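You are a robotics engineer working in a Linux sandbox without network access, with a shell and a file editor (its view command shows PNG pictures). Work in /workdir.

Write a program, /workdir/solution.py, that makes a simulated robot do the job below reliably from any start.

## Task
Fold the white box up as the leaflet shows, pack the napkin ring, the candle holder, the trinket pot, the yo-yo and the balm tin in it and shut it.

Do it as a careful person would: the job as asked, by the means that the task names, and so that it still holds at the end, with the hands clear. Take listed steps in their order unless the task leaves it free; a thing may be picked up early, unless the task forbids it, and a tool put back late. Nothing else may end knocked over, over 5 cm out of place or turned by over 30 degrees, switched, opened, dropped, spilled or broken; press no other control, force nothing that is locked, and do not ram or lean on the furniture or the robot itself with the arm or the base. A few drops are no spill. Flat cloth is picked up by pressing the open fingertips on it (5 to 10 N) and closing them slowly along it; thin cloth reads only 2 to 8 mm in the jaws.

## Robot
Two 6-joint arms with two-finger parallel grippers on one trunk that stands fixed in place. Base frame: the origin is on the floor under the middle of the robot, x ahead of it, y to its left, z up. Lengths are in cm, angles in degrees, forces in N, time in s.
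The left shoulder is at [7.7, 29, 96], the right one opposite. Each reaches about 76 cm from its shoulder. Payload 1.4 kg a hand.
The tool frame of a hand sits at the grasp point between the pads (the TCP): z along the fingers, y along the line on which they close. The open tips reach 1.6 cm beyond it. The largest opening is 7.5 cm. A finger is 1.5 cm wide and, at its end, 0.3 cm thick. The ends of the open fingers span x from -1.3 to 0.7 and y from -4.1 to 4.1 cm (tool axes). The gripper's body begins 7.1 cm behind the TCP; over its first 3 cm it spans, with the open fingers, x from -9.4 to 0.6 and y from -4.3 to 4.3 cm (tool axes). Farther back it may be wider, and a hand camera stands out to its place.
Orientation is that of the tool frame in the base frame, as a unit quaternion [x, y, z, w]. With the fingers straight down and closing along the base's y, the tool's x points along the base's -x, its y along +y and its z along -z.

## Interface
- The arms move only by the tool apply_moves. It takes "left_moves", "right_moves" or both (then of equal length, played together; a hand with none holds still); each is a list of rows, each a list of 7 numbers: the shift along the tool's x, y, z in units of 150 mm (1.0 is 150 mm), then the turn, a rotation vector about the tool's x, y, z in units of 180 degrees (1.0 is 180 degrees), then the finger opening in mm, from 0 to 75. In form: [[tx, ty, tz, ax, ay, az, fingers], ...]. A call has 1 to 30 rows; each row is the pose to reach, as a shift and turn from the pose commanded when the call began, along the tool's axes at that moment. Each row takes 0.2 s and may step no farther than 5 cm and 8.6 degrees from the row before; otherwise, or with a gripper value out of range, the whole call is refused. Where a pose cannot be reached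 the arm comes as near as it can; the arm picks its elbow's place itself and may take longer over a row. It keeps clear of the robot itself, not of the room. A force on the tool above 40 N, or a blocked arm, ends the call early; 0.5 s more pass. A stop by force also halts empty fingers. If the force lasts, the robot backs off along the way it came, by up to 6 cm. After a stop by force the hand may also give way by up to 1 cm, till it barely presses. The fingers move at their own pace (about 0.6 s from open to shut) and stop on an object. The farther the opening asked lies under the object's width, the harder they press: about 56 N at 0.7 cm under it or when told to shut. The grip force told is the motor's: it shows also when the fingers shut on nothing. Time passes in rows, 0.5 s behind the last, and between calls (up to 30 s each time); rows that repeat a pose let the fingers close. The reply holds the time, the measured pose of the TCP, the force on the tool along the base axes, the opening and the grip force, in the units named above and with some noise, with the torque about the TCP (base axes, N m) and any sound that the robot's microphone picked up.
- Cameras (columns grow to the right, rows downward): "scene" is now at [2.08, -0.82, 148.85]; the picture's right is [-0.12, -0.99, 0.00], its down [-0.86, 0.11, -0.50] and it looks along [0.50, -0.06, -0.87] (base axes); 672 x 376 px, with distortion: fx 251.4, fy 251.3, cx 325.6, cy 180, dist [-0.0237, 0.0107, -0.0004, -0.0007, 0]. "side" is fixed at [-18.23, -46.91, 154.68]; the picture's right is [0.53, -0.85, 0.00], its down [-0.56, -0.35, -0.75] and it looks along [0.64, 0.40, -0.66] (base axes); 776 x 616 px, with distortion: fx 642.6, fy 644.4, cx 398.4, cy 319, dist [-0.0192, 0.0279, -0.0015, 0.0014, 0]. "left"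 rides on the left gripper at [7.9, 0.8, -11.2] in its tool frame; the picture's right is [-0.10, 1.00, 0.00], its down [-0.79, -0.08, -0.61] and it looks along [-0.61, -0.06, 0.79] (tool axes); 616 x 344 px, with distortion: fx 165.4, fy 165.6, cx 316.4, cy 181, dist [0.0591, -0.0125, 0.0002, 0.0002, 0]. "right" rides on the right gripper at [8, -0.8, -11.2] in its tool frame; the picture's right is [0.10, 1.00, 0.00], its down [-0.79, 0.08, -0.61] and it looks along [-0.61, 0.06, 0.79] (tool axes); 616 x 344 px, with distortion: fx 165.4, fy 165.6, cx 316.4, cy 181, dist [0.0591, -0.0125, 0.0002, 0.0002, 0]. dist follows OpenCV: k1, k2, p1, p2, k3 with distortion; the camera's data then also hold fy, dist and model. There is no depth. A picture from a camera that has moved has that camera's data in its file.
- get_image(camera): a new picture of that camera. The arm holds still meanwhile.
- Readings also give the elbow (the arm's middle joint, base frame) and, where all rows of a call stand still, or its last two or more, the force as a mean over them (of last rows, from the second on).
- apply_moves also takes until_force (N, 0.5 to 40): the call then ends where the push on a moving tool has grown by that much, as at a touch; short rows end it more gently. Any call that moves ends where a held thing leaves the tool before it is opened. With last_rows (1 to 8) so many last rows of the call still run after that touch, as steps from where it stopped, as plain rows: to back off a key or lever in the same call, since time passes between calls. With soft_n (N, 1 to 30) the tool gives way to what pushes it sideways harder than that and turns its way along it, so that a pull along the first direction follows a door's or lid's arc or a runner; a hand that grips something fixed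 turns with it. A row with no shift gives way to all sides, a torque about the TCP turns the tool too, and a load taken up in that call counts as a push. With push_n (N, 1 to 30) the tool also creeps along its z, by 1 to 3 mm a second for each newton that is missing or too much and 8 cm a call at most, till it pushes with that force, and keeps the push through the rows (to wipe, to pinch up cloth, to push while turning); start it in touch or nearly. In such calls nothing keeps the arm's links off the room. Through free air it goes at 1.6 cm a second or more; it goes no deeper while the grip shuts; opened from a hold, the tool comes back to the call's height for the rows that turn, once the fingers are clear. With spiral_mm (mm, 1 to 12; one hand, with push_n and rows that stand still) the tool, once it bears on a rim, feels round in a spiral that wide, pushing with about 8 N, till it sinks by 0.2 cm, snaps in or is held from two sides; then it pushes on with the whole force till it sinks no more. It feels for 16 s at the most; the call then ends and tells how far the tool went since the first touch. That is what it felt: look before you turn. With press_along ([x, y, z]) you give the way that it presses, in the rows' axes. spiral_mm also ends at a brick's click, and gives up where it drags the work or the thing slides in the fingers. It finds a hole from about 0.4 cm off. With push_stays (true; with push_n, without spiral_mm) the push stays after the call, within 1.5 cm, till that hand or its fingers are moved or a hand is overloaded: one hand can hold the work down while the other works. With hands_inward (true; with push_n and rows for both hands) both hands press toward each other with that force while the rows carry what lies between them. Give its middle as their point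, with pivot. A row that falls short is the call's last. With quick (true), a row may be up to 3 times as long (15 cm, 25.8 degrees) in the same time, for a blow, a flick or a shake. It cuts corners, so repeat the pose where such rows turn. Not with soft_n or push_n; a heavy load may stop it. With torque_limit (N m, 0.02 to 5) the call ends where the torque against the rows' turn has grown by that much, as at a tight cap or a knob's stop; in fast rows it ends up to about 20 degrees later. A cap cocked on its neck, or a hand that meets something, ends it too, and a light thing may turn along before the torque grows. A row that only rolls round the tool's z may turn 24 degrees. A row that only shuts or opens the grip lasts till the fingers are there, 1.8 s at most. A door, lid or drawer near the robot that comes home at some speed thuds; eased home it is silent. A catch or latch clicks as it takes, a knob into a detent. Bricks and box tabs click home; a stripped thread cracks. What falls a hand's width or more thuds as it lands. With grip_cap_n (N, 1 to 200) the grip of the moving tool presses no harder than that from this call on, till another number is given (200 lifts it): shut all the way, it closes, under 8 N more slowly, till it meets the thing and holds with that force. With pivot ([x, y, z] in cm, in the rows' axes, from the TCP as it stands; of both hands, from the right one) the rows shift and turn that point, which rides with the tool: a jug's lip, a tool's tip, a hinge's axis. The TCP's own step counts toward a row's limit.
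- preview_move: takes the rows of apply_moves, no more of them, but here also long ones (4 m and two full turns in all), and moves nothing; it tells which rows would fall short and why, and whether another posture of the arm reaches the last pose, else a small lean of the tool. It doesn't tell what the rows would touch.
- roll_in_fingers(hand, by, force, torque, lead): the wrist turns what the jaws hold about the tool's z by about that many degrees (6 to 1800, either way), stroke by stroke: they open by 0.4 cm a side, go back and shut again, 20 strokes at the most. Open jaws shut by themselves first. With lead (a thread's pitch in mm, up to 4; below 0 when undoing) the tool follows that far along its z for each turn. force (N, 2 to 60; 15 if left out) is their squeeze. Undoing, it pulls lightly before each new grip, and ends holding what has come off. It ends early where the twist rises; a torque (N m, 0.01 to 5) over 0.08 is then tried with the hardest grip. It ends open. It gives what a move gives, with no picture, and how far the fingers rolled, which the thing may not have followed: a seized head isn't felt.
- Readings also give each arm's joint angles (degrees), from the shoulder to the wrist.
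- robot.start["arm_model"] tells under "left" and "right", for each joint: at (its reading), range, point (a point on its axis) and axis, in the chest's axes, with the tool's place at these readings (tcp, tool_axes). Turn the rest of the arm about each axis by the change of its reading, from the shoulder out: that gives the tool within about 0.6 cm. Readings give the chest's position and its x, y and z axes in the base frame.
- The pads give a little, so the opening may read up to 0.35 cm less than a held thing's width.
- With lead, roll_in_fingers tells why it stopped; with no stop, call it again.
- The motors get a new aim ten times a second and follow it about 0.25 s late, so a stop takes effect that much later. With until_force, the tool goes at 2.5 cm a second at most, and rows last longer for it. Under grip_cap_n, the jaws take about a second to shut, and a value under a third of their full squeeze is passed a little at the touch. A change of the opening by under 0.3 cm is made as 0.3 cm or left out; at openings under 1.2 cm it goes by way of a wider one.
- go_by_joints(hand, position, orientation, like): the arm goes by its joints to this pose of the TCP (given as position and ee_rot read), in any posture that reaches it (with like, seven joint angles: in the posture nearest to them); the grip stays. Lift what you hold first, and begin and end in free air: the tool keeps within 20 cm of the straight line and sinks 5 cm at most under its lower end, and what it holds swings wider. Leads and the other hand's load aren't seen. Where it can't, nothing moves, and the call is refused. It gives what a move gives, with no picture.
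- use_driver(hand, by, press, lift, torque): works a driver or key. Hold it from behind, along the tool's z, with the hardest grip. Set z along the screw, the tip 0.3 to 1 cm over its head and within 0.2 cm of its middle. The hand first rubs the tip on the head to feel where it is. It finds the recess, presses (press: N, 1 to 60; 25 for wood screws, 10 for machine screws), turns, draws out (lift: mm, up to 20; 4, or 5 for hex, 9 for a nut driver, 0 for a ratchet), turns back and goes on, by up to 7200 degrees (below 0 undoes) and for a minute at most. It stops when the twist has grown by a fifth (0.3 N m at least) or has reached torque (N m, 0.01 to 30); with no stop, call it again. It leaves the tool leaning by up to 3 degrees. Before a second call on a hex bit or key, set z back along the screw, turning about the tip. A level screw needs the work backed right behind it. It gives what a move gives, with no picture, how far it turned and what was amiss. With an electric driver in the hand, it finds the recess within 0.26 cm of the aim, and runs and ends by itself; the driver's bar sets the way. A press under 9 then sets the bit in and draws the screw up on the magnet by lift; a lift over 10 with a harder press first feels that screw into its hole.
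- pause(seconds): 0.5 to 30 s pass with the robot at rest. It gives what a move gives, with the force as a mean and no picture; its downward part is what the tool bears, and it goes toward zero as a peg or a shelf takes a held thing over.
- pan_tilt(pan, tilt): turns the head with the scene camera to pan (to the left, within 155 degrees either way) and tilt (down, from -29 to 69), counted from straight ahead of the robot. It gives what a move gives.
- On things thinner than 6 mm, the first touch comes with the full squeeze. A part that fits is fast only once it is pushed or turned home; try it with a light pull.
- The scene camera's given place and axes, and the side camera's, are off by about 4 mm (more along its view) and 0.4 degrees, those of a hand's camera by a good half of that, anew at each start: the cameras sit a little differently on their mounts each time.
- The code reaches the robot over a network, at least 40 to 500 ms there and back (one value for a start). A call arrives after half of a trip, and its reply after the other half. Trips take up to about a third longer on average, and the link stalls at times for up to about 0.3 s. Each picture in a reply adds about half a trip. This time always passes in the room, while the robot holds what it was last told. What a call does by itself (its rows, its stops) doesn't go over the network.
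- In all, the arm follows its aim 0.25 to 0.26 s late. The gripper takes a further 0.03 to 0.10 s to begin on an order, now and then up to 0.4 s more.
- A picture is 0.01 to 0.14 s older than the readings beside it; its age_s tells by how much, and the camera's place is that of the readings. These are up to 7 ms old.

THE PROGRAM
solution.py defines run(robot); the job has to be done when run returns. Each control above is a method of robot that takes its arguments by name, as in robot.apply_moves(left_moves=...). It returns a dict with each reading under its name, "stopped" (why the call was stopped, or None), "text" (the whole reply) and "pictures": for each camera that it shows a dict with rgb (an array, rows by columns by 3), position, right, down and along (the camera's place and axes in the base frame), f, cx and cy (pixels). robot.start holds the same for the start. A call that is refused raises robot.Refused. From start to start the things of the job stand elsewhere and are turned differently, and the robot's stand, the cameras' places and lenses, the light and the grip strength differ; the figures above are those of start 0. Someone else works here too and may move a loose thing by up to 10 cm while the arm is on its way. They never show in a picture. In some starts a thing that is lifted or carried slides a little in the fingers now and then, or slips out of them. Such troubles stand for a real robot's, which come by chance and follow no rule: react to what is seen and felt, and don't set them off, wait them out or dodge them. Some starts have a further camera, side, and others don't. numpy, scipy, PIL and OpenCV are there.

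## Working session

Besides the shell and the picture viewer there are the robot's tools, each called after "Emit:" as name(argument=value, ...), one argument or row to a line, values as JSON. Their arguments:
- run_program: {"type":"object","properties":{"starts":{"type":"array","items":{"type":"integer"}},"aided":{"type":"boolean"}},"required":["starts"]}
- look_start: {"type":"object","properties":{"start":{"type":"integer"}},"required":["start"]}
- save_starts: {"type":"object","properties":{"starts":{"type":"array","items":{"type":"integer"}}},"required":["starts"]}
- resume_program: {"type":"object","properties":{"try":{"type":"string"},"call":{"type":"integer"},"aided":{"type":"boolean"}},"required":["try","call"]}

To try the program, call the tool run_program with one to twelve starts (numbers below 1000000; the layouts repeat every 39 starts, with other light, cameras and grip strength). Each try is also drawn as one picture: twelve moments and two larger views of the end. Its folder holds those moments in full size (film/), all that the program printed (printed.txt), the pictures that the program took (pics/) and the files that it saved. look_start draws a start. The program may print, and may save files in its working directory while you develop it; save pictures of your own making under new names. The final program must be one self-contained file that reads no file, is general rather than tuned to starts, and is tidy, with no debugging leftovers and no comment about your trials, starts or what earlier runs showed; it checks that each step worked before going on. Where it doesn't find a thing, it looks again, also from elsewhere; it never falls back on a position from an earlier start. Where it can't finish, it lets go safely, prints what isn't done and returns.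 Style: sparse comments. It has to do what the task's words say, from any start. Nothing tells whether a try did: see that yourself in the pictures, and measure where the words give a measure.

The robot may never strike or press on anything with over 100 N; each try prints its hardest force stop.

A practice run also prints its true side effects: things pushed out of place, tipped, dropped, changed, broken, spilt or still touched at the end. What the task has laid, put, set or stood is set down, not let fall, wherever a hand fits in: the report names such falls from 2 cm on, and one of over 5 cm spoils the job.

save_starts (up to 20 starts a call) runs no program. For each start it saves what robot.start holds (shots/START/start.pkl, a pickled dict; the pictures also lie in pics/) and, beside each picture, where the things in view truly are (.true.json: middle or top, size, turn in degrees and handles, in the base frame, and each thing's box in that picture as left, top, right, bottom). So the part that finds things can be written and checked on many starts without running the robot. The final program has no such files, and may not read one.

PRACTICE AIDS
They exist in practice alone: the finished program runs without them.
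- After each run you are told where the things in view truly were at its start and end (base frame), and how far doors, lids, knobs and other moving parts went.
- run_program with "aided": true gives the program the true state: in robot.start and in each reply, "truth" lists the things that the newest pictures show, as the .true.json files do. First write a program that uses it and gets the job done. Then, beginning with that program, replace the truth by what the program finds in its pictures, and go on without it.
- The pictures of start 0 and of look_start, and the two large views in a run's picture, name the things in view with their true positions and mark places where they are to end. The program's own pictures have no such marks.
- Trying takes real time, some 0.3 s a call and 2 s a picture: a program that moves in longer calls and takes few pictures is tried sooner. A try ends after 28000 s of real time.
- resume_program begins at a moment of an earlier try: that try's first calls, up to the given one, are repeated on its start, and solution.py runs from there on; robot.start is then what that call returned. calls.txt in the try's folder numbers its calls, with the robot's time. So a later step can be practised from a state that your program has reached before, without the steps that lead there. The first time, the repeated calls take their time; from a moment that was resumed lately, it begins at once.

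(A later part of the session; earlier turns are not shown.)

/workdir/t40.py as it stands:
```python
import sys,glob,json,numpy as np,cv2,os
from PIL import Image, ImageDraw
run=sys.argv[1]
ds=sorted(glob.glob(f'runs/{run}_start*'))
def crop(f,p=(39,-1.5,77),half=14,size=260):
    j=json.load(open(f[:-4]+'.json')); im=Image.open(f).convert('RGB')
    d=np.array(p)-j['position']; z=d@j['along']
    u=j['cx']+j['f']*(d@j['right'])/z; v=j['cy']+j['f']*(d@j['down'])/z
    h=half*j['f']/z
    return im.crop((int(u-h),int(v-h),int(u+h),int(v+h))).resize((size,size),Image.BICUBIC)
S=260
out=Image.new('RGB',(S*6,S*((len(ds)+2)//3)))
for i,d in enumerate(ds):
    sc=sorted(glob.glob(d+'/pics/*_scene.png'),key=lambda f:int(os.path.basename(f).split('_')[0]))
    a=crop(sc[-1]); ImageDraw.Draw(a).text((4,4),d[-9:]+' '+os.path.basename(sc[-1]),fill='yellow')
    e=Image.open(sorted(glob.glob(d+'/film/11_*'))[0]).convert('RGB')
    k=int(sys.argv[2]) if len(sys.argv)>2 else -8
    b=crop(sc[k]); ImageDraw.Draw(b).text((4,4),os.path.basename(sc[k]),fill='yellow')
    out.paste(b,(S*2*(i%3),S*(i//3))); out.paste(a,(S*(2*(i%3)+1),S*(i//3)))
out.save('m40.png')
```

```bash
cd /workdir; cat src/70_fold.py; cat src/40_arm.py
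```

```text
# ---------------------------------------------------------------- folding

# name: a point on the crease, the panel's length, how far out a finger pushes it, its stiffness, how far behind it one is planted
HINGES = {'side L': ((-7.65, 0), 5.12, 4.1, .5, .05), 'side R': ((7.65, 0), 5.12, 4.1, .5, .1),
          'wing L': ((-7.2, 20.5), 4.3, 3.2, .42, 0), 'wing R': ((7.2, 20.5), 4.3, 3.2, .42, -.05),
          'inner': ((0, -13.69), 5.06, 4.1, .5, .15), 'flap': ((0, 27.8), 4.25, 3.2, .42, .1)}
LEAST_PRY = {**dict.fromkeys(HINGES, 14), 'inner': 24}
EAR_AZIMUTHS = {'back ear L': (-71, -82), 'back ear R': (-75, -88), 'front ear L': (90, 90), 'front ear R': (72, 86)}


def crease_moment(stiffness, angle):
    return stiffness * (.43 * angle + 5.7)


def ears_of(name):
    return [child for child in PANELS if PANELS[child][0] == name]


class Folder(Hands):
    """The folds. Card keeps a little over half of the angle it was bent to, so each is bent far over."""

    def outward(self, name):
        return self.box.B @ np.cross(Z, PANELS[name][2])

    def pry(self, name):
        """Pinch a flat panel between its edge and a fingertip planted behind its crease, and roll it up."""
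        arm, box, (at, length, *_, inset) = self.left, self.box, HINGES[name]
        DEV.step('pry ' + name, name, *ears_of(name))  #D

        def pose(angle, width, up=0.):
            out = self.outward(name)
            A = rot(np.cross(out, Z), angle)
            return box.at(*at, CARD + up) - out * inset + A @ out * width / 2, A @ box.B @ lean(-90 if at[0] else 0)

        def plant(width):
            arm.contact = TIP - Y * np.sign(at[0] or at[1]) * width / 2

        wide = length + 1.05
        self.hover(arm, *pose(-3.5, wide), grip=10 * wide, height=7.5)
        for _ in range(7):
            self.check_box('left')
            arm.move(pose(-3.5, wide, 1), grip=10 * wide, step=2, hold=2, cap=12)
            arm.true_up()
            arm.move(pose(-3.5, wide), step=.4)
            plant(wide)
            arm.press(26)
            arm.move(pose(-3.5, length + .15), grip=0, hold=8)
            DEV.say('shut', name, arms=[arm])  #D
            width = arm.width
            plant(width)
            for angle in (15, 30, 44):
                arm.move(pose(angle, width), turn=2.5, hold=1)
                DEV.say(angle, name, arms=[arm])  #D
                held = arm.width > length - 1.2
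                if not held:
                    arm.move(pose(angle, width, 1), force=NOTHING, hold=1)
                    break
            box.a[name] = 18 + .7 * box.a[name] if held else max(box.a[name], angle / 5)
            arm.move(grip=75, force=NOTHING, hold=3)
            arm.trim, arm.contact = np.zeros(6), TIP
            arm.move(pose(angle * .7, 7.5, 2.5), pose(-3.5, 7.5, 7.2), hold=1)
            DEV.say(f'reckoned {box.a[name]:.0f}', name, arms=[arm])  #D
            if box.a[name] > LEAST_PRY[name]:
                return
            # the jaws' width has told how far from the crease the fingertip stood
            inset = np.clip(inset + np.clip(length - .25 - width, -.4, .4) * (not held), -.5, 1.1)
        raise Failed(f'the {name} does not come up')

    def sweep(self, name, peak, hardest):
        """Push a raised panel over to peak with shut fingertips, while the other hand holds the box."""
        arm, box, (at, length, _, stiffness, _) = self.left, self.box, HINGES[name]
        DEV.step('sweep ' + name, name, *ears_of(name))  #D

        def tip(angle):
            c, s = cos_sin(angle)
            if angle <= 90:
                return crease + out * (length * c + .45) + Z * (length * (s - 1) + r)
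            v = r - .3 * min(1, (angle - 90) / 20)
            return crease + out * (v * c + .45 * s) + Z * (v * s - .45 * c)

        def hand(angle):
            if name == 'flap':
                return box.B @ roll(-18, 20)
            # on the far side the hand leans less, as that would stretch the arm
            tilts = np.linspace(np.interp(angle, [25, 40, 70], [3, 10, 18]), 0, 13)
            options = [rot(np.cross(Z, out), tilt) @ box.B @ lean(-90, 31) for tilt in tilts]
            return next((R for R in options if arm.bend(tip(angle), R) > 52), options[-1])

        def reached():
            p = arm.pose()[0] - crease - .02 * arm.force
            x, z = p @ out, p[2]
            by_edge = np.arccos(np.clip((x - .45) / length, -1, 1))
            return np.degrees(max(by_edge, (np.arctan2(z, x) + 1) % (2 * np.pi) - 1 + np.arcsin(.45 / max(1, np.hypot(x, z)))))

        def push(angle):
            c, s = cos_sin(angle)
            lever = np.interp(angle, [75, 95], [length * (s + .15 * c), r])
            size = extra + max(np.interp(angle - start, [0, 25], [4, 8]), 2.5 + crease_moment(stiffness, angle) / lever)
            return size * (-out if angle < 90 else Z * c - out * s)

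        def aim():
            return (self.outward(name), box.at(at[0], at[1] + 2 * ('wing' in name), CARD / 2), box.a[name],
                    max(HINGES[name][2], length * (1 - cos_sin(box.a[name])[1]) + .4))

        out, crease, start, r = aim()
        self.hover(arm, tip(start) + out * 1.4, hand(start), grip=0)
        bent_ears = {ear: (-60, 10) for ear in ears_of(name) if box.a[ear] < -8}
        self.check_box('left', loose={name: (max(0, start - 14), start + 14), **bent_ears})
        out, crease, start, r = aim()
        if start < 8:
            return
        arm.move((tip(start) + out * 1.4 + Z * .8, hand(start)), step=2, hold=2, cap=200)
        arm.true_up()
        arm.to(tip(start) + out * 1.4, step=.6, hold=1)
        up, extra, angle, now = np.clip(arm.aim[0][2] - arm.pose()[0][2], -.5, .5) * .7, 0, start, start
        arm.to(tip(start) + Z * up, step=.5, force=-out * 2)
        for _ in range(30):
            angle = min(max(angle + 13, now + 5), max(angle + 4, now + 25), peak)
            arm.move((tip(angle) + Z * up, hand(angle)), step=.35, turn=3, force=push(angle), hold=1)
            now = reached()
            DEV.say(f'{angle:.0f} est {now:.0f} f {np.linalg.norm(arm.force):.1f}', name, arms=[arm])  #D
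            if now > peak - (3 if angle < 170 else 10) or np.linalg.norm(arm.force) > hardest:
                break
            if angle < 105:
                up = np.clip(up - .5 * (arm.pose()[0] - tip(angle))[2], -.8, .8)
            if angle - now > 12 or angle == peak:
                extra += 1.5 if angle < 140 else 4
            if now - angle > 8:
                extra = max(-3, extra - 1.5)
        rest = min(95, peak * .55)
        arm.move(*((tip(a), hand(a)) for a in np.arange(angle - 8, rest, -8)), (tip(rest) + out * .6 + Z * 4, hand(rest)), force=NOTHING)
        box.a.update({name: .57 * (now - 10), **{ear: -40 for ear in ears_of(name)}})
        self.hover(arm, crease + out * 3 + box.B @ Y * 8 * (name != 'flap'), hand(25), grip=75, height=11)
        self.look('left', loose={name: (0, 110), **{ear: (-60, 10) for ear in ears_of(name)}})

    def fold_ear(self, arm, name, gap):
        """One finger swings an ear in past the side wall, then the jaws squeeze the two together."""
        box, sx, sy = self.box, 1 if name.endswith('R') else -1, 1 if name.startswith('back') else -1
        DEV.step('ear ' + name, name, PANELS[name][0])  #D

        def hand(angle):
            return box.B @ lean(np.interp(angle, [60, 150], EAR_AZIMUTHS[name]), 44)

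        def pose(angle, aside=0., up=0.):
            c, s = cos_sin(angle)
            x, y = 7.65 - 4.4 * s + c * np.interp(angle, [90, 120], [1, .2]) + aside, 7.57 + 4.4 * c + .7 * s
            width, R = np.clip(9.6 - x, 0, 7.5), hand(angle)
            z = np.interp(angle, [30, 115, 140], [1.35, 3.3, 3.5]) + up
            return box.at(sx * x, sy * y, z) + R[:, 1] * np.sign(R[0, 1]) * sx * width / 2, R, width * 10

        def pinch(width, outer=8.1, z=3.3):
            return box.at(sx * (outer - width / 2), sy * 3.77, z), hand(160), width * 10

        self.hover(arm, box.at(sx * 9, sy * 11, 1), hand(0), grip=0)
        self.check_box(arm.hand, loose={name: (-60, 110)})
        angle = box.a[name] - 22
        arm.move(pose(angle, 1.3, 5.5), pose(angle, 1.3), pose(angle), step=2, hold=1, cap=200)
        for end in (40, 100, 140):
            if end > angle:
                c, s = cos_sin(end)
                arm.move(*map(pose, np.linspace(angle, end, int((end - angle) / 8) + 2)[1:]),
                         force=-box.B @ [sx * c, sy * s, 0] * (1 + end / 70), hold=1)
                angle = end
                DEV.say(end, name, PANELS[name][0], arms=[arm])  #D
        arm.move(*map(pinch, (4, 3.3, 2.7, 2.1, gap)), force=NOTHING, hold=3)
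        DEV.say('pinch', name, PANELS[name][0], arms=[arm])  #D
        arm.move(*(pinch(*v) for v in ((2.5, 7.8), (3.5, 7.6), (4.5, 7.5), (5.5, 7.5, 3.8), (6, 7.5, 4.5), (6, 7.5, 5.5), (6, 7.5, 7.5))))
        box.a[name] = 88
        self.hover(arm, box.at(sx * 4, sy * 8, 1), hand(0), grip=75, height=11)
        self.look(arm.hand, loose={name: (-60, 110)})

    def ease_out(self, name):
        """A side wall that leans in would stand in the way of the front wall's top."""
        arm, box, sx, R = self.right, self.box, 1 if name.endswith('R') else -1, lean(80, 43)
        DEV.step('ease ' + name, name)  #D
        for far in (7.2, 7.45, 7.7):
            if box.a[name] > 89.7:
                self.hover(arm, *box.pose(sx * 5.3, -3.2, 4.3, R), grip=0, height=10.5)
                arm.move(box.pose(sx * 5.3, -3.2, 4.3, R), step=1.5, hold=2)
                arm.true_up()
                arm.to(box.at(.33 + sx * far, -3.2, 4.1), step=.5, hold=2)
                DEV.say('out', name, arms=[arm])  #D
                arm.to(box.at(sx * 5.3, -3.2, 4.3), step=.7)
                self.look_at_sides()

    def look_at_sides(self):
        self.hover(self.right, *self.box.pose(0, -9, 0, lean(85, 40)), height=11)
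        self.look('right', loose={'side L': (70, 96), 'side R': (70, 96)})

    def roll_front(self):
        """Scoop up the front wall and roll its inner half down over the ears; the jaws end up pinching both."""
        arm, box, x = self.right, self.box, -2.3
        DEV.step('front', 'front', 'rim', 'inner', 'front ear L', 'front ear R')  #D

        def pose(front, over, r, swing, width):
            R = box.B @ roll(swing, 40)
            p = box.on('inner', x, -13.69 - r, -.2, front=front, rim=over / 2, inner=over / 2)
            return p - R[:, 1] * (width / 2 + .25 * np.clip((110 - over) / 40, 0, 1)), R, width * 10

        def behind(y, z, swing=60, width=7.5):
            R = box.B @ roll(swing, 40)
            return box.at(x, y, z) + R[:, 1] * width / 2, R, width * 10

        flat = box.a['front'] < 20
        self.hover(arm, *(box.pose(x, -20.5, 0, roll(30, 40)) if flat else behind(-17, 1.8)[:2]), grip=0 if flat else 75)
        self.check_box('right', loose={'front': (-4, 100), 'inner': (0, 125)})
        if flat:
            if box.a['inner'] < LEAST_PRY['inner'] - 2:
                raise Failed('the inner wall lies too flat')
            arm.move(box.pose(x, -20.5, 1.9, roll(30, 40)), step=2, hold=2, cap=200)
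            arm.true_up()
            arm.move(box.pose(x, -20.5, 1.3, roll(30, 40)), box.pose(x, -18, 1.3, roll(30, 40)), step=.7)
            stages = [(0, 28, 3.9, 30, 0, 0), (14, 48, 3.5, 30, 0, 0), (45, 52, 3.3, 32, 2, 0), (80, 50, 3.2, 38, 5.3, 0),
                      (90, 85, 3.4, 35, 6.2, 0), (90, 110, 3.6, 25, 5.2, 0), (90, 135, 3.6, 12, 3.7, 0)]
        else:
            # once it has been rolled it stands half up, and is caught from behind
            arm.move(behind(-17, 1.8), step=2, hold=2, cap=200)
            arm.true_up()
            arm.move(behind(-11, 2), step=.8)
            arm.move(behind(-8.1, 3.4, 60, 6.3), step=.5, hold=2, cap=12, force=box.B @ Y * 6)
            arm.move(*(behind(*v) for v in np.linspace((-8.1, 3.4, 60, 6.3), (-8.1, 3, 42, 5), 7)[1:]), hold=2, force=box.B @ Y * 7)
            stages = [(90, 85, 3.4, 42, 5, 7), (90, 110, 3.6, 27, 4.7, 5), (90, 135, 3.6, 12, 3.7, 0)]
        for a, b in zip(stages, stages[1:]):
            arm.move(*(pose(*v) for v in np.linspace(a[:5], b[:5], 6)[1:]), hold=2, cap=12, force=box.B @ Y * b[5])
            DEV.say(b, 'front', 'rim', 'inner', arms=[arm])  #D
        arm.move((*box.pose(x, -6.6, 2.8, roll(5, 40)), 37), (*box.pose(x, -7.1, 2.7, roll(2, 40)), 0),
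                 box.pose(x, -7.6, 2.6, roll(0, 40)), step=.2, hold=6)
        DEV.say('shut', 'front', 'rim', 'inner', arms=[arm])  #D
        if not .5 < arm.width < 3.3:
            raise Failed('the front wall does not roll over')

    def seat_tabs(self):
        """Press on the front wall's top while the jaws ease and squeeze it, till the tabs click home."""
        left, right, box, x, R = self.left, self.right, self.box, -2.3, rot(Y, 4) @ lean(-90, 4)
        DEV.step('seat', 'front', 'rim', 'inner', 'front ear L', 'front ear R')  #D
        self.heard = ''
        right.to(box.at(x, -7.4, 2.5), grip=14, hold=5, cap=200)
        left.move(force=NOTHING, hold=1)
        left.move(*((box.at(*p), left.aim[1]) for p in ((1.2, 5.3, 5), (4, 7.5, 8.5), (7, 5, 9.5))),
                  box.pose(7, 4, 9.5, R), box.pose(5.6, -7.35, 7.2, R), hold=2)
        left.true_up()
        left.to(box.at(5.6, -7.35, 5.6), step=.3)
        left.press(26, hold=4)
        DEV.say('press', 'front', 'rim', 'inner')  #D
        for _ in range(5):
            clicked = self.heard.count('click') >= 2
            left.press(3, hold=2)
            right.to(box.at(x, -7.6, 2.2), grip=8.5, hold=6)
            DEV.say('close', 'front', 'rim', 'inner')  #D
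            left.press(30, hold=4)
            DEV.say('press', 'front', 'rim', 'inner')  #D
            right.move(grip=12.5, hold=6)
            DEV.say('ease', 'front', 'rim', 'inner')  #D
            if clicked:
                left.top_up(29)
                DEV.say('top up', 'front', 'rim', 'inner', arms=[left])  #D
                break
        left.move(force=NOTHING, hold=1)
        left.move(box.pose(5.6, -7.35, 7.5, R), box.pose(7, 4, 11, R))
        if 'click' not in self.heard:
            raise Failed('the tabs did not click')
        self.locked, self.loose = True, {}
        box.a.update({name: 90 for name in ('front', 'rim', 'inner', 'side L', 'side R', 'front ear L', 'front ear R')})
        right.move(grip=35, hold=4)
        DEV.say('open', 'front', 'rim', 'inner')  #D
        self.rise(right, 10)


# ---------------------------------------------------------------- the arms

LAG = np.array([.05, .22, .22, .5, .4, .4])         # degrees that friction holds a joint back
STIFFNESS = np.array([350, 350, 350, 35, 20, 20.])  # N m per radian


class Arm:
    """Poses are those of the point midway between the fingertips, with the arm's errors taken out."""

    def __init__(self, rig, hand):
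        self.rig, self.hand = rig, hand
        self.error = np.zeros(15)  # joint offsets, base shift, camera mount
        self.grip = min(75., 10 * self.width)
        self.contact = TIP
        self.restart()
        self.adrift = False

    def restart(self):
        self.q = self.sent = self.read()
        self.aim, self.row = self.pose(), np.r_[self.q, self.grip]
        self.lead, self.trim, self.force = np.zeros(6), np.zeros(6), np.zeros(3)

    @property
    def width(self):
        return self.rig.last[self.hand + '_width']

    def read(self):
        last = self.rig.last
        return ik(self.hand, np.array(last[self.hand + '_position']), Rot.from_quat(last[self.hand + '_ee_rot']).as_matrix())

    def pose(self, q=None):
        p, R = fk(self.hand, (self.read() if q is None else q) + self.error[:6])
        return p + R @ TIP + self.error[6:9], R

    def joints(self, p, R):
        q = ik(self.hand, p - R @ TIP - self.error[6:9], R)
        return None if q is None else q - self.error[:6]

    def nearest_joints(self, p, R, guess):
        """Near the end of a joint's range the hand leans by a few degrees instead."""
        def misfit(q):
            tip, axes = self.pose(q)
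            return np.r_[(tip - p) * 200, turn_of(axes @ R.T)]

        q = self.joints(p, R)
        if slack_in_joints(q) >= 0:
            return q
        best = least_squares(misfit, np.clip(guess, *LIMITS.T), bounds=LIMITS.T, ftol=1e-5)
        if np.linalg.norm(best.fun) > 9:
            raise Blocked(f'the {self.hand} arm cannot reach {np.round(p)}')
        return best.x

    def parts(self, q=None, width=None):
        q = self.read() if q is None else q
        p, R = self.pose(q)
        true = ik(self.hand, p - R @ TIP, R)
        return arm_parts(self.hand, q if true is None else true, self.width if width is None else width)

    def bend(self, p, R):
        """The elbow's angle, as read or as it truly is. A stretched arm strays from its readings."""
        return min(0 if q is None else q[2] for q in (self.joints(p, R), ik(self.hand, p - R @ TIP, R)))

    def wind_up(self, q, force):
        """How far the soft joints must be sent past q for the contact point to push with force."""
        p, R, joints, axes = chain(self.hand, q)
        return np.degrees(np.sum(axes * np.cross(p + R @ self.contact - joints, force), 1) / 100 / STIFFNESS)

    def dig(self, p, R, way):
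        """How much harder the soft arm presses down for each newton of friction that it drags along way."""
        q = self.joints(p, R)
        if q is None:
            return 9.
        tcp, _, joints, axes = chain(self.hand, q)
        levers = np.cross(axes, tcp + R @ TIP - joints)
        give = levers.T / STIFFNESS @ levers
        return give[2] @ way / give[2, 2]

    def plan(self, *way, step=3., turn=7., hold=0, force=None, grip=None):
        """Rows through the poses (place, axes and perhaps a grip), ending with force and hold rows at rest."""
        stops, (p, R), grip = [], self.aim, self.grip if grip is None else grip
        for goal, axes, *new_grip in way:
            grip, swing = new_grip[0] if new_grip else grip, turn_of(R.T @ axes)
            n = math.ceil(max(1, np.linalg.norm(goal - p) / step, np.linalg.norm(swing) / turn))
            for t in np.arange(1, n + 1) / n:
                stops.append((self.nearest_joints(p + (goal - p) * t, R @ turned(swing * t), stops[-1][0] if stops else self.q), grip))
            p, R = goal, axes
        stops += [(stops[-1][0] if stops else self.q, grip)] * hold
        old, new, rows = self.force, self.force if force is None else np.array(force, float), []
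        for k, (q, g) in enumerate(stops):
            self.lead, self.q = np.clip(self.lead + (q - self.q) * 3, -LAG, LAG), q
            push = old + (new - old) * min(1, (k + 1) / max(1, len(stops) - hold / 2))
            rows.append(np.r_[np.clip(q + self.lead + self.trim + self.wind_up(q, push), *(LIMITS + [-.8, .8]).T), g, q])
        self.aim, self.force, self.grip = (p, R), new, grip
        return rows

    def move(self, *way, cap=None, push=None, **how):
        self.adrift |= push is not None
        self.rig.play({self: self.plan(*way, **how)}, cap, push)

    def to(self, p, **how):
        self.move((p, self.aim[1]), **how)

    def true_up(self):
        """Make up for what the arm trails its aim by in free air."""
        self.trim = self.trim + np.clip(self.q - self.read(), -3, 3) * np.repeat([.6, .3], 3)

    def press(self, force, hold=3):
        self.move(force=-Z * force, hold=hold)

    def top_up(self, force):
        """Press harder by what the reading lacks."""
        lack = force - self.rig.last[self.hand + '_wrist_force'][2]
        self.press(np.clip(1.3 * lack, 0, 9) - self.force[2], hold=4)

    def go(self, p, R, **how):
        """By the joints where the straight way is out of their range."""
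        try:
            rows = self.plan((p, R), **how)
        except Blocked:
            goal = self.joints(p, R)
            if slack_in_joints(goal) < 0:
                raise
            rows = self.plan(*(self.pose(q) for q in np.linspace(self.q, goal, 13)[1:]), **how)
        self.rig.play({self: rows})

    def swing(self, p, R, **how):
        """Through free air."""
        self.trim, self.contact = np.zeros(6), TIP
        self.recover()
        self.go(p, R, **how)

    def recover(self):
        """After a stop the robot's own idea of the commanded pose is only roughly known: set it anew."""
        if self.adrift:
            p, R = fk(self.hand, self.sent)
            try:
                self.rig.call('go_by_joints', hand=self.hand, position=p.tolist(), orientation=Rot.from_matrix(R).as_quat().tolist(),
                              like=self.rig.last[self.hand + '_joint angles'])
            except self.rig.robot.Refused:
                log('refused')  #D
                return
            self.adrift = False


def row_between(hand, q0, q1):
    (p0, R0), (p1, R1) = fk(hand, q0), fk(hand, q1)
    return np.r_[(p1 - p0) @ R0 / 15, turn_of(R0.T @ R1) / 180]
```

```bash
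cd /workdir; python3 t40.py 082 -4; ls runs | tail -20
```

```text
081_start267
081_start269
082_start270
082_start271
082_start272
082_start275
082_start277
082_start285
082_start288
082_start291
082_start298
082_start303
082_start305
082_start307
083_start1200
083_start1239
083_start303
084_start303
085_start303
086_start303
```

View /workdir/m40.png

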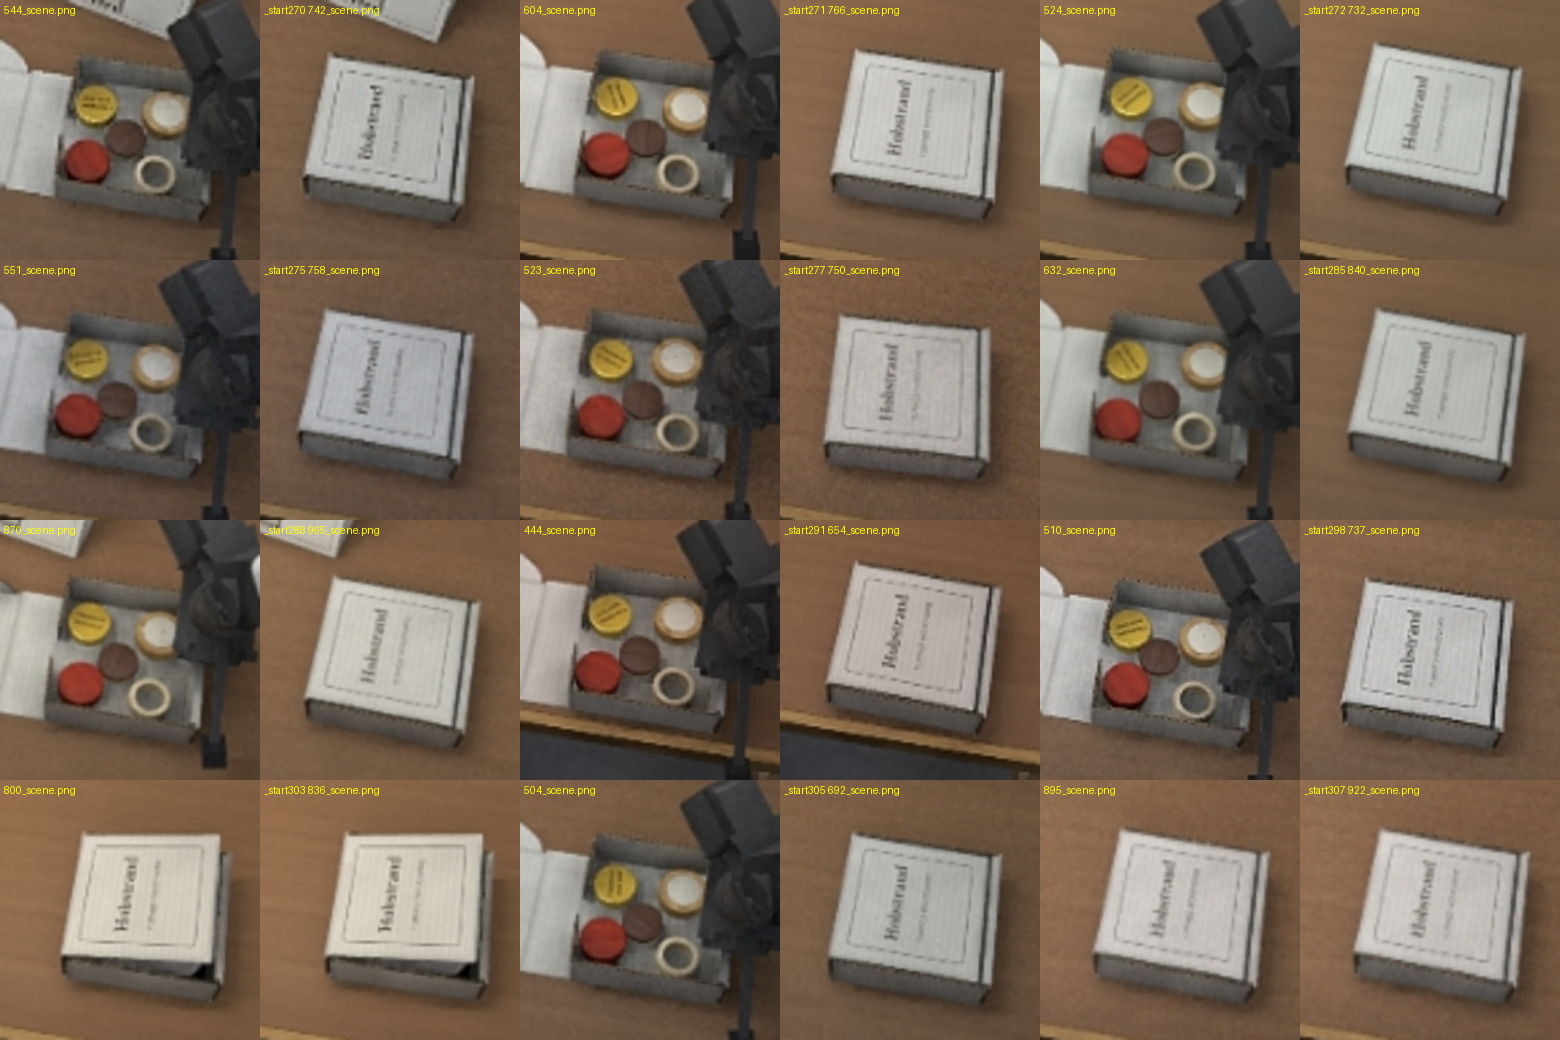

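```bash
cd /workdir; cp src_082/77_close.py src/77_close.py; head -40 runs/086_start303/printed.txt | cut -c1-200; cat src/99_dev.py; cat src/20_box.py | sed -n 1,84p
```

```text
The box is folded, packed and shut.
import pickle, builtins, time, traceback
np.set_printoptions(precision=2,suppress=True,linewidth=200)
LOG=open('log.txt','w'); DRYRUN='DRY' in globals()
def log(*a): builtins.print(*a,file=LOG,flush=True)
TRUE={'front':'front wall','rim':'wall top','inner':'inner wall','back':'back wall','lid':'lid','flap':'lid flap','side L':'left side','side R':'right side','front ear L':'left front ear','front ear R':'right front ear','back ear L':'left back ear','back ear R':'right back ear','wing L':'left lid wing','wing R':'right lid wing'}
class Dev:
    def __init__(s): s.T={}; s.shots=[]; s.tag=''; s.touch=(); s.n=0; s.rig=None; s.fresh=set()
    def note(s,r):
        for t in r.get('truth') or []: s.T[t['name'].replace('white box ','')]=t; s.fresh.add(t['name'].replace('white box ',''))
    def keep(s,pic,view,parts): s.shots.append(dict(n=s.n,tag=s.tag,p=view.p,R=view.R,slack=view.slack,told=view.told,box=(s.rig.box.c.copy(),s.rig.box.yaw,dict(s.rig.box.a)),arms=[(a.hand,a.read(),a.error.copy(),a.width) for a in s.rig.arms],T=dict(s.T)))
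    def step(s,tag,*touch):
        if tag.startswith(globals().get('STOP','zz')): log('== STOP',s.rig.last['time_s']); raise RuntimeError('stop')
        s.tag=tag; s.touch=touch; log('==',tag,f"#{s.n} t={s.rig.last['time_s']:.0f} real={time.time()-s.t0:.0f}")
    def failed(s):
        s.fails=getattr(s,'fails',0)+1
        if s.fails>globals().get('MAXFAIL',6): raise RuntimeError('too many failures')
    def now(s,n): return s.T.get(TRUE[n],{}).get('now',float('nan'))
    def looked(s,cams,share,count,moved,names):
        b=s.rig.box; t=s.T.get('white box')
        log('  ',f'#{s.n} look',*[c[0] for c in cams],f'{share:.2f}/{count} moved {moved:.2f}',b.c[:2],f'{b.yaw:.1f}',*(['err',b.c[:2]-t['centre'][:2],f"{b.yaw-t['yaw']:.1f}"] if t else []),*[f'| {n} {b.a[n]:.0f} ({s.now(n)})' for n in names])
    def thing(s,name,foot,score,tag):
        b=s.rig.box; t=s.T.get(name); w=s.T.get('white box')
        log('  ',f'#{s.n}',tag,name,foot,f'{score:.2f}',*(['err',foot[:2]-t['centre'][:2],'in box',(np.array(t['centre'])-w['centre'])@rot(Z,w['yaw']),'tilt',t['tilt']] if t and w else []))
    def say(s,tag,*names,arms=None):
        r=s.rig
        if s.tag in('raise','over') and 'yo-yo' in s.T: w=s.T['white box']; log('       things',*[((np.array(s.T[n]['centre'])-w['centre'])@rot(Z,w['yaw']))[:2] for n in('yo-yo','balm tin')],'ears',s.now('back ear L'),s.now('back ear R'),'wings',s.now('wing L'),s.now('wing R'),'box',w['centre'],w['yaw'],w.get('tilt'))
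        pass; log('    ',tag,*[f'{n} {s.now(n)}' for n in names],*[f"| {a.hand[0]} {r.box.local(a.pose()[0])} e{(a.pose()[0]-a.aim[0])@r.box.B} F{r.last[a.hand+'_wrist_force']} w{a.width} {r.last[a.hand+'_finger_force']}" for a in (arms or r.arms)],r.last.get('heard') or '')
DEV=Dev(); DEV.t0=time.time()
_init=Rig.__init__
def _init2(s,robot): DEV.rig=s; _init(s,robot)
Rig.__init__=_init2
class Tape:
    def __init__(s,robot):
        s.r=robot; s.Refused=robot.Refused; s.tape=[]; s.old=[]
        if RESUME: s.old=pickle.load(open(f'/workdir/runs/{RESUME[0]}/tape.pkl','rb'))[:RESUME[1]+1]
        s.start=s.old[0][2] if s.old else robot.start; s.tape.append(('start',{},s.start)); DEV.note(s.start)
    def __getattr__(s,name):
        def call(**kw):
            n=len(s.tape)
            if n<len(s.old):
                assert s.old[n][0]==name,(n,name,s.old[n][0]); r=s.old[n][2]
                for k,v in kw.items():
                    if k.endswith('moves') and (np.shape(v)!=np.shape(s.old[n][1].get(k)) or abs(np.array(v)-s.old[n][1][k]).max()>.004): log('REPLAY DIFFERS',n)
            else: r=getattr(s.r,name)(**kw)
            s.tape.append((name,kw,r)); DEV.n=n; DEV.note(r); return r
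        return call
_run=run
def run(robot):
    t=Tape(robot)
    try: _run(t)
    except Exception: log(traceback.format_exc()); print('CRASH')
    log('END real',round(time.time()-DEV.t0),'cpu',round(time.process_time()))
    if not DRYRUN: pickle.dump(t.tape,open('tape.pkl','wb')); pickle.dump(DEV.shots,open('shots.pkl','wb'))
# ---------------------------------------------------------------- the box

CARD = .3


def build_panels():
    """name: parent, a point on the crease, the crease's axis, outline in the flat blank."""
    def both(half):
        return half + [(-x, y) for x, y in half[::-1]]

    panels = {
        'floor': (None, (0, 0), X, both([(7.65, -7.9), (7.65, 7.9)])),
        'front': ('floor', (0, -7.9), -X, both([(7.75, -13.02), (7.75, -7.9)])),
        'rim': ('front', (0, -13.02), -X, both([(7.4, -13.69), (7.4, -13.02)])),
        'inner': ('rim', (0, -13.69), -X, both([(2.4, -18.75), (2.6, -19.03), (5.75, -19.03), (5.95, -18.75),
                                                (7.15, -18.75), (7.4, -13.69)])),
        'back': ('floor', (0, 7.9), X, both([(7.65, 7.9), (7.65, 13.02)])),
        'lid': ('back', (0, 13.02), X, both([(7.2, 13.02), (7.2, 27.8)])),
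        'flap': ('lid', (0, 27.8), X, both([(6.85, 27.8), (5.6, 32.05)]))}
    for s, n in ((-1, 'L'), (1, 'R')):
        for name, parent, at, axis, outline in (
                ('side', 'floor', (s * 7.65, 0), -s * Y, [(7.65, -7.57), (12.77, -7.57), (12.77, 7.57), (7.65, 7.57)]),
                ('front ear', 'side ' + n, (0, -7.57), -X,
                 [(7.95, -13.65), (11.6, -13.65), (12.6, -11.7), (12.6, -7.57), (7.95, -7.57)]),
                ('back ear', 'side ' + n, (0, 7.57), X, [(7.95, 7.57), (12.6, 7.57), (12.6, 11.5), (11.6, 13.45), (7.95, 13.45)]),
                ('wing', 'lid', (s * 7.2, 0), -s * Y,
                 [(7.2, 13.7), (8.3, 14.1), (9.6, 15.1), (10.7, 16.6), (11.5, 18.2), (11.5, 25.5), (7.2, 27.2)])):
            panels[f'{name} {n}'] = parent, at, axis, [(s * x, y) for x, y in outline][::s]
    return panels


PANELS = build_panels()
NAMES = list(PANELS)


class Box:
    def __init__(self):
        self.c, self.yaw, self.a = np.array([0, 0, TABLE]), 0., dict.fromkeys(PANELS, 0.)

    @property
    def B(self):
        return rot(Z, self.yaw)

    def at(self, x, y, z=0.):
        return self.c + self.B @ [x, y, z]

    def pose(self, x, y, z, R):
        return self.at(x, y, z), self.B @ R

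    def local(self, p):
        return (p - self.c) @ self.B

    def put(self, x, y, yaw):
        box = copy.copy(self)
        box.c, box.yaw = np.array([x, y, TABLE]), yaw
        return box

    def corners(self):
        return np.array([t + R @ [*p, 0] for name, (R, t) in self.frames().items() if name for p in PANELS[name][3]])

    def frames(self, **angles):
        frames = {None: (self.B, self.c + Z * CARD / 2)}
        for name, (parent, at, axis, _) in PANELS.items():
            R, t = frames[parent]
            A, p = rot(axis, angles.get(name, self.a[name])), np.array([*at, 0.])
            frames[name] = R @ A, t + R @ (p - A @ p)
        return frames

    def on(self, name, x, y, z=0., **angles):
        """Where a point of the flat blank is once the creases are at these angles."""
        R, t = self.frames(**angles)[name]
        return t + R @ [x, y, z]

    def distance(self, P, standing=False):
        """How far each point is from the card, or from the panels that don't lie flat."""
        frames, least = self.frames(), np.full(len(P), 99.)
        for name, walls in zip(PANELS, PANEL_WALLS):
            R, t = frames[name]
            if not standing or any(abs(self.a[hinge]) > 3 for hinge in lineage(name)):
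                Q = (P - t) @ R
                least = np.minimum(least, np.hypot(np.maximum(0, (Q[:, :2] @ walls[:, :2].T + walls[:, 2]).max(1)), Q[:, 2]))
        return least - CARD / 2
```

```bash
cd /workdir; for d in runs/0[678]*; do if grep -q "lifted" $d/printed.txt 2>/dev/null; then echo -n "$d: "; grep -E "^ *(pinched|lifted|up) |== raise|raise " $d/printed.txt | head -4 | cut -c1-150 | tr '\n' '|'; echo; fi; done | tail -30 | cut -c1-420
```

```text
(no output)
```

```bash
cd /workdir; head -70 runs/086_start303/log.txt | tail -n +1 | grep -n "==" | head; grep -n "== lift" runs/086_start303/log.txt; awk '/== lift/{f=1} f{print; c++} c>22{exit}' runs/086_start303/log.txt | cut -c1-230
```

```text
1:== survey #0 t=0 real=1
5:== learn left #4 t=5 real=3
18:== learn right #18 t=28 real=4
36:== pick napkin ring right 47 22 #34 t=51 real=8
39:== shift napkin ring to [39.5 -5. ] #39 t=64 real=8
44:== pick trinket pot right 40 22 #46 t=75 real=8
54:== pick trinket pot right 49 22 #59 t=96 real=10
57:== shift trinket pot to [49.  -4.5] #64 t=109 real=10
62:== pick candle holder right 35 32 #71 t=121 real=10
65:== shift candle holder to [ 52.5 -13. ] #76 t=130 real=10
452:== lift #683 t=1114 real=33
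== lift #683 t=1114 real=33
   #685 look l 0.72/83 moved 0.49 [38.63 -1.08] 0.1 err [-0.37  0.22] 0.1 | flap 46 (46.4)
     pinched flap 44.6 | l [ 0.08 29.49  1.91] e[0.08 0.01 0.05] F[0.9, 0.3, 2.6] w0.25 22.1 
     lifted back 34.7 lid -0.1 flap 33.1 | l [ 0.4  15.57 19.59] e[ 0.4  -0.47 -0.16] F[-1.9, 4.1, -4.3] w0.25 21.2 
== raise #692 t=1162 real=94
   > [-0.07 32.92  2.77] F [-3.7, -2.8, 1.1] back 9.9 lid -0.1 flap 41.0 back ear L 83.8 back ear R 87.2 [38.9, -1.1, 74.1]
   > [-0.17 21.04  8.64] F [0.8, 0.9, -2.7] back 9.9 lid 20.8 flap 41.0 back ear L 83.8 back ear R 87.2 [38.9, -1.1, 74.1]
   > [-0.02 12.08 15.41] F [4.8, 2.8, -1.1] back 9.9 lid 54.2 flap 41.0 back ear L 84.2 back ear R 87.2 [38.9, -1.1, 74.1]
       things [-3.21  5.36] [3.88 4.43] ears 84.2 87.2 wings 95.5 97.4 box [38.9, -1.1, 74.1] 1.0 0
     arc back 9.9 lid 54.2 | l [-0.02 12.08 15.41] e[-0.02  0.08 -0.09] F[4.8, 2.8, -1.1] w0.0 40.8 
   > [-0.17 13.11  7.94] F [-0.3, 2.1, 1.8] back 35.5 lid 43.9 flap 41.0 back ear L 84.2 back ear R 87.2 [38.9, -1.1, 74.1]
   > [-0.31  7.87  9.44] F [3.5, 20.3, 6.9] back 44.9 lid 71.1 flap 41.0 back ear L 84.2 back ear R 87.2 [39.1, -1.8, 74.1]
       things [-3.31  5.26] [3.88 4.43] ears 84.2 87.2 wings 96.1 97.3 box [39.1, -1.8, 74.1] 1.0 0
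     up back 44.9 lid 71.1 | l [-0.31  7.87  9.44] e[-0.31  0.58  0.  ] F[3.5, 20.3, 6.9] w0.0 41.3 | r [-0.28  1.    2.44] e[-0.04 -0.46 -0.53] F[-0.7, -7.7, 21.3] w0.0 46.4 
   > [ 0.12 12.95  8.04] F [-5.0, -1.5, 1.3] back 44.9 lid 48.4 flap 41.0 back ear L 85.6 back ear R 87.2 [39.1, -1.8, 74.1]
== over #698 t=1180 real=127
       things [-4.4  2.1] [4.7 2.7] ears 124.9 122.0 wings 96.2 97.5 box [39.1, -1.7, 74.1] 0.0 0
     (85, 25, 60, 6.6) back 57.6 lid 64.8 | l [-0.23  8.42  7.09] e[-0.23 -0.13  0.12] F[3.0, 5.1, -1.7] w6.57 0.0 | r [ 0.27 -8.46  4.19] e[ 0.27 -0.16 -0.01] F[2.2, -3.6, -0.2] w0.0 46.1 
       things [-4.83  1.42] [5.16 2.19] ears 89.4 93.1 wings 95.6 97.4 box [39.3, -1.6, 74.1] -1.0 0
     (90, 42, 56, 6.6) back 78.0 lid 57.2 | l [0.19 6.35 6.57] e[ 0.19 -0.34  0.33] F[-5.4, 2.6, 3.4] w6.59 0.6 | r [ 0.25 -8.43  4.16] e[ 0.25 -0.13 -0.04] F[1.2, -2.5, -0.5] w0.0 45.5 
       things [-4.83  1.42] [5.16 2.19] ears 89.3 89.3 wings 95.5 97.4 box [39.3, -1.6, 74.1] -1.0 0
     (90, 55, 47, 6) back 85.0 lid 60.1 | l [0.21 5.85 6.15] e[ 0.21 -0.28  0.16] F[2.6, 1.0, -1.6] w6.01 0.3 | r [ 0.24 -8.43  4.16] e[ 0.24 -0.13 -0.04] F[0.2, -2.0, 0.0] w0.0 46.3 
   lid 172.70000000000002 86 (86.4) 63 (62.4) 41 (41.0)
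```

```bash
cd /workdir; for d in runs/0[78]*; do if grep -q " lifted back" $d/log.txt 2>/dev/null; then echo -n "${d#runs/}: "; grep -E "^ *(lifted|up) back" $d/log.txt | head -2 | sed -E 's/ +/ /g; s/\| r .*//; s/w[0-9.]+ [0-9.]+//' | cut -c1-130 | tr '\n' '|'; echo; fi; done | tail -32 | cut -c1-260
```

```text
076_start1005:  lifted back -0.0 lid 0.0 flap 46.0 | l [ 0.26 16.01 19.96] e[0.26 0.1 0.25] F[-2.2, 4.4, -1.5]  | up back 90.5 lid 9.0 | l [-0.13 7.18 9.43] e[-0.13 -0.11 -0. ] F[4.6, 2.7, -2.4]  |
076_start1009:  lifted back 53.0 lid 0.0 flap 45.9 | l [ 0.34 16.05 19.85] e[0.34 0.14 0.14] F[-2.0, 5.3, -1.2]  | up back 90.4 lid 12.6 | l [-0.09 7.08 9.58] e[-0.09 -0.21 0.14] F[-0.1, 4.0, -2.0]  |
076_start1029:  lifted back -0.0 lid 0.0 flap 49.4 | l [ 0.33 15.68 19.83] e[ 0.33 -0.09 0.18] F[-2.2, 5.0, -2.5]  | up back 90.5 lid 9.1 | l [-0.21 7.12 9.51] e[-0.21 -0.17 0.08] F[-0.9, 2.4, -0.4]  |
076_start1032:  lifted back -0.0 lid 0.0 flap 43.5 | l [ 0.29 16.07 19.96] e[0.29 0.06 0.21] F[-2.6, 3.9, -1.5]  | up back 90.5 lid 9.3 | l [-0.22 7.15 9.46] e[-0.22 -0.14 0.02] F[4.6, 3.5, -1.9]  |
076_start1071:  lifted back -0.0 lid 0.0 flap 44.6 | l [ 0.24 15.91 19.83] e[0.24 0.01 0.12] F[-2.6, 4.6, -1.4]  | up back 90.5 lid 11.9 | l [-0.16 7.23 9.43] e[-0.16 -0.06 -0.01] F[-1.0, 2.9, -0.4]  |
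076_start1083:  lifted back -0.0 lid 0.0 flap 48.3 | l [ 0.24 15.95 19.85] e[0.24 0.12 0.17] F[-2.7, 5.5, -0.6]  | up back 90.5 lid 9.7 | l [-0.24 7.16 9.44] e[-0.24 -0.13 0.01] F[4.3, 2.5, -1.9]  |
076_start1110:  lifted back -0.0 lid 13.5 flap 48.1 | l [ 0.25 16.19 19.74] e[0.25 0.33 0.05] F[-2.2, 5.6, -1.8]  | up back 90.5 lid 10.3 | l [-0.26 7.13 9.45] e[-0.26 -0.16 0.01] F[5.4, 2.4, -1.7]  |
078_start1048:  lifted back -0.0 lid 0.0 flap 45.3 | l [ 0.34 16.03 19.91] e[0.34 0.11 0.2 ] F[-1.7, 3.9, -1.9]  | up back 90.5 lid 10.7 | l [-0.09 7.22 9.59] e[-0.09 -0.07 0.15] F[1.7, 2.9, -0.8]  |
078_start1068:  lifted back -0.0 lid 0.0 flap 47.3 | l [ 0.26 15.93 19.79] e[0.26 0.1 0.11] F[-2.0, 4.8, -2.7]  | up back 90.5 lid 11.2 | l [-0.02 7.12 9.47] e[-0.02 -0.17 0.03] F[-0.7, 1.7, -1.7]  |
078_start1087:  lifted back -0.0 lid 0.0 flap 46.5 | l [ 0.24 16.22 19.86] e[0.24 0.3 0.15] F[-2.3, 4.9, -1.4]  | up back 90.5 lid 12.4 | l [-0.13 7.13 9.57] e[-0.13 -0.15 0.13] F[0.7, 2.2, -1.8]  |
078_start1107:  lifted back -0.0 lid 0.0 flap 47.0 | l [ 0.07 16.3 19.66] e[ 0.07 0.37 -0.05] F[-2.8, 5.4, -1.6]  | up back 90.5 lid 8.6 | l [-0.35 7.13 9.54] e[-0.35 -0.15 0.1 ] F[-0.6, 3.0, -1.4]  |
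078_start1122:  lifted back -0.0 lid 0.0 flap 47.2 | l [ 0.14 15.95 19.82] e[0.14 0.11 0.13] F[-3.2, 5.4, -2.4]  | up back 90.4 lid 10.8 | l [-0.14 7.2 9.5 ] e[-0.14 -0.08 0.06] F[4.2, 3.3, -2.5]  |
078_start1149:  lifted back -0.0 lid 0.0 flap 47.2 | l [ 0.4 15.92 19.99] e[0.4 0.08 0.31] F[-0.6, 2.8, -0.3]  | up back 90.5 lid 10.7 | l [-0.19 7.17 9.43] e[-0.19 -0.12 -0. ] F[4.7, 3.4, -1.3]  |
078_start1161:  lifted back -0.0 lid 0.0 flap 45.5 | l [ 0.31 16.09 19.91] e[0.31 0.14 0.19] F[-2.7, 4.3, -1.8]  | up back 90.5 lid 9.3 | l [-0.25 7.18 9.49] e[-0.25 -0.11 0.05] F[3.3, 3.2, -1.9]  |
078_start1188:  lifted back 0.0 lid 0.0 flap 47.1 | l [ 0.23 15.67 20.12] e[ 0.23 -0.11 0.47] F[-2.9, 4.6, -1.9]  | up back 90.5 lid 13.4 | l [-0.29 7.14 9.44] e[-0.29 -0.14 -0. ] F[2.8, 2.8, -1.7]  |
079_start1087:  lifted back 0.0 lid 0.0 flap 46.0 | l [ 0.39 16.13 19.95] e[0.39 0.22 0.24] F[-1.8, 5.3, -2.6]  | up back 90.5 lid 10.8 | l [-0.02 7.14 9.55] e[-0.02 -0.15 0.11] F[-0.4, 3.3, -1.8]  |
080_start1170:  lifted back -0.0 lid 0.0 flap 44.8 | l [ 0.41 16.11 19.93] e[0.41 0.12 0.19] F[-1.7, 4.2, -2.2]  | up back 90.5 lid 9.3 | l [0. 7.14 9.57] e[ 0. -0.15 0.13] F[-0.7, 1.8, 0.5]  |
080_start1173:  lifted back -0.0 lid 0.0 flap 45.3 | l [ 0.46 15.7 19.95] e[ 0.46 -0.13 0.27] F[-2.3, 4.3, -3.1]  | up back 90.5 lid 14.2 | l [-0.09 7.25 9.4 ] e[-0.09 -0.04 -0.04] F[1.2, 2.5, -1.8]  |
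080_start1175:  lifted back -0.0 lid 0.0 flap 46.3 | l [ 0.41 15.83 19.95] e[ 0.41 -0.02 0.27] F[-2.4, 4.2, -2.0]  | up back 90.4 lid 12.1 | l [-0.24 7.14 9.44] e[-0.24 -0.15 0. ] F[2.6, 2.6, -1.9]  |
080_start1176:  lifted back -0.0 lid 0.0 flap 48.3 | l [ 0.47 15.97 19.92] e[0.47 0.12 0.24] F[-2.0, 4.1, -1.1]  | up back 90.5 lid 10.0 | l [-0.2 7.14 9.28] e[-0.2 -0.15 -0.16] F[1.0, 3.1, -1.9]  |
080_start1178:  lifted back 53.2 lid 0.0 flap 45.1 | l [ 0.27 16.2 19.81] e[0.27 0.27 0.09] F[-2.5, 4.5, -1.6]  | up back 90.5 lid 11.4 | l [-0.17 7.16 9.45] e[-0.17 -0.12 0.01] F[-1.5, 2.5, -0.8]  |
080_start1179:  lifted back 0.0 lid 0.0 flap 44.8 | l [ 0.47 15.95 19.81] e[0.47 0.01 0.09] F[-1.7, 4.2, -2.1]  | up back 90.5 lid 10.0 | l [-0.24 7.22 9.44] e[-0.24 -0.07 0. ] F[4.6, 3.5, -2.7]  |
080_start1180:  lifted back -0.0 lid 0.0 flap 44.6 | l [ 0.32 16.01 19.88] e[0.32 0.08 0.16] F[-1.3, 4.7, -1.4]  | up back 90.5 lid 11.6 | l [-0.15 7.2 9.49] e[-0.15 -0.09 0.06] F[0.8, 3.1, -1.8]  |
080_start1181:  lifted back -0.0 lid 0.0 flap 49.0 | l [ 0.41 16.02 19.91] e[0.41 0.2 0.24] F[-1.9, 5.3, -0.7]  | up back 90.5 lid 10.7 | l [-0.16 7.18 9.55] e[-0.16 -0.11 0.11] F[4.1, 2.3, -1.3]  |
080_start1183:  lifted back -0.0 lid 0.0 flap 46.3 | l [ 0.35 15.81 19.92] e[ 0.35 -0.05 0.23] F[-1.3, 4.8, -2.1]  | up back 90.5 lid 12.4 | l [-0.03 7.12 9.55] e[-0.03 -0.17 0.11] F[0.5, 2.2, -1.2]  |
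080_start1184:  lifted back -0.0 lid 0.0 flap 47.8 | l [ 0.34 15.98 19.83] e[0.34 0.15 0.16] F[-2.6, 5.9, -1.5]  | up back 90.4 lid 13.4 | l [-0.19 7.15 9.36] e[-0.19 -0.14 -0.08] F[4.2, 3.3, -1.9]  |
080_start1186:  lifted back 0.0 lid 0.0 flap 46.0 | l [ 0.35 16.07 19.79] e[0.35 0.19 0.09] F[-1.6, 5.1, -1.7]  | up back 90.5 lid 12.6 | l [-0.17 7.14 9.55] e[-0.17 -0.15 0.11] F[1.7, 3.2, -2.1]  |
080_start1187:  lifted back -0.0 lid 0.0 flap 45.1 | l [ 0.37 15.95 19.94] e[0.37 0.04 0.24] F[-1.8, 4.3, -2.0]  | up back 90.5 lid 10.2 | l [-0.12 7.24 9.43] e[-0.12 -0.05 -0.01] F[0.4, 2.9, -1.7]  |
083_start1239:  lifted back -0.0 lid 0.0 flap 46.2 | l [ 0.16 16. 19.69] e[0.16 0.15 0. ] F[-2.3, 4.5, -2.4]  | up back 90.3 lid 13.2 | l [-0.04 7.18 9.64] e[-0.04 -0.11 0.2 ] F[-2.6, 3.0, -1.1]  |
083_start303:  lifted back -0.0 lid 0.0 flap 34.6 | l [ 0.36 15.65 19.68] e[ 0.36 -0.38 -0.07] F[-2.8, 4.2, -4.0]  | up back 45.7 lid 70.5 | l [-0.38 7.83 9.55] e[-0.38 0.54 0.11] F[-4.1, 20.9, 7.3]  |
085_start303:  lifted back 38.1 lid 6.7 flap 33.5 | l [ 0.31 15.45 19.55] e[ 0.31 -0.58 -0.2 ] F[-3.6, 3.9, -5.4]  | up back 81.8 lid 30.9 | l [-0.07 6.94 9.58] e[-0.07 -0.35 0.14] F[0.3, 1.3, -2.1]  |
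086_start303:  lifted back 34.7 lid -0.1 flap 33.1 | l [ 0.4 15.57 19.59] e[ 0.4 -0.47 -0.16] F[-1.9, 4.1, -4.3]  | up back 44.9 lid 71.1 | l [-0.31 7.87 9.44] e[-0.31 0.58 0. ] F[3.5, 20.3, 6.9]  |
```

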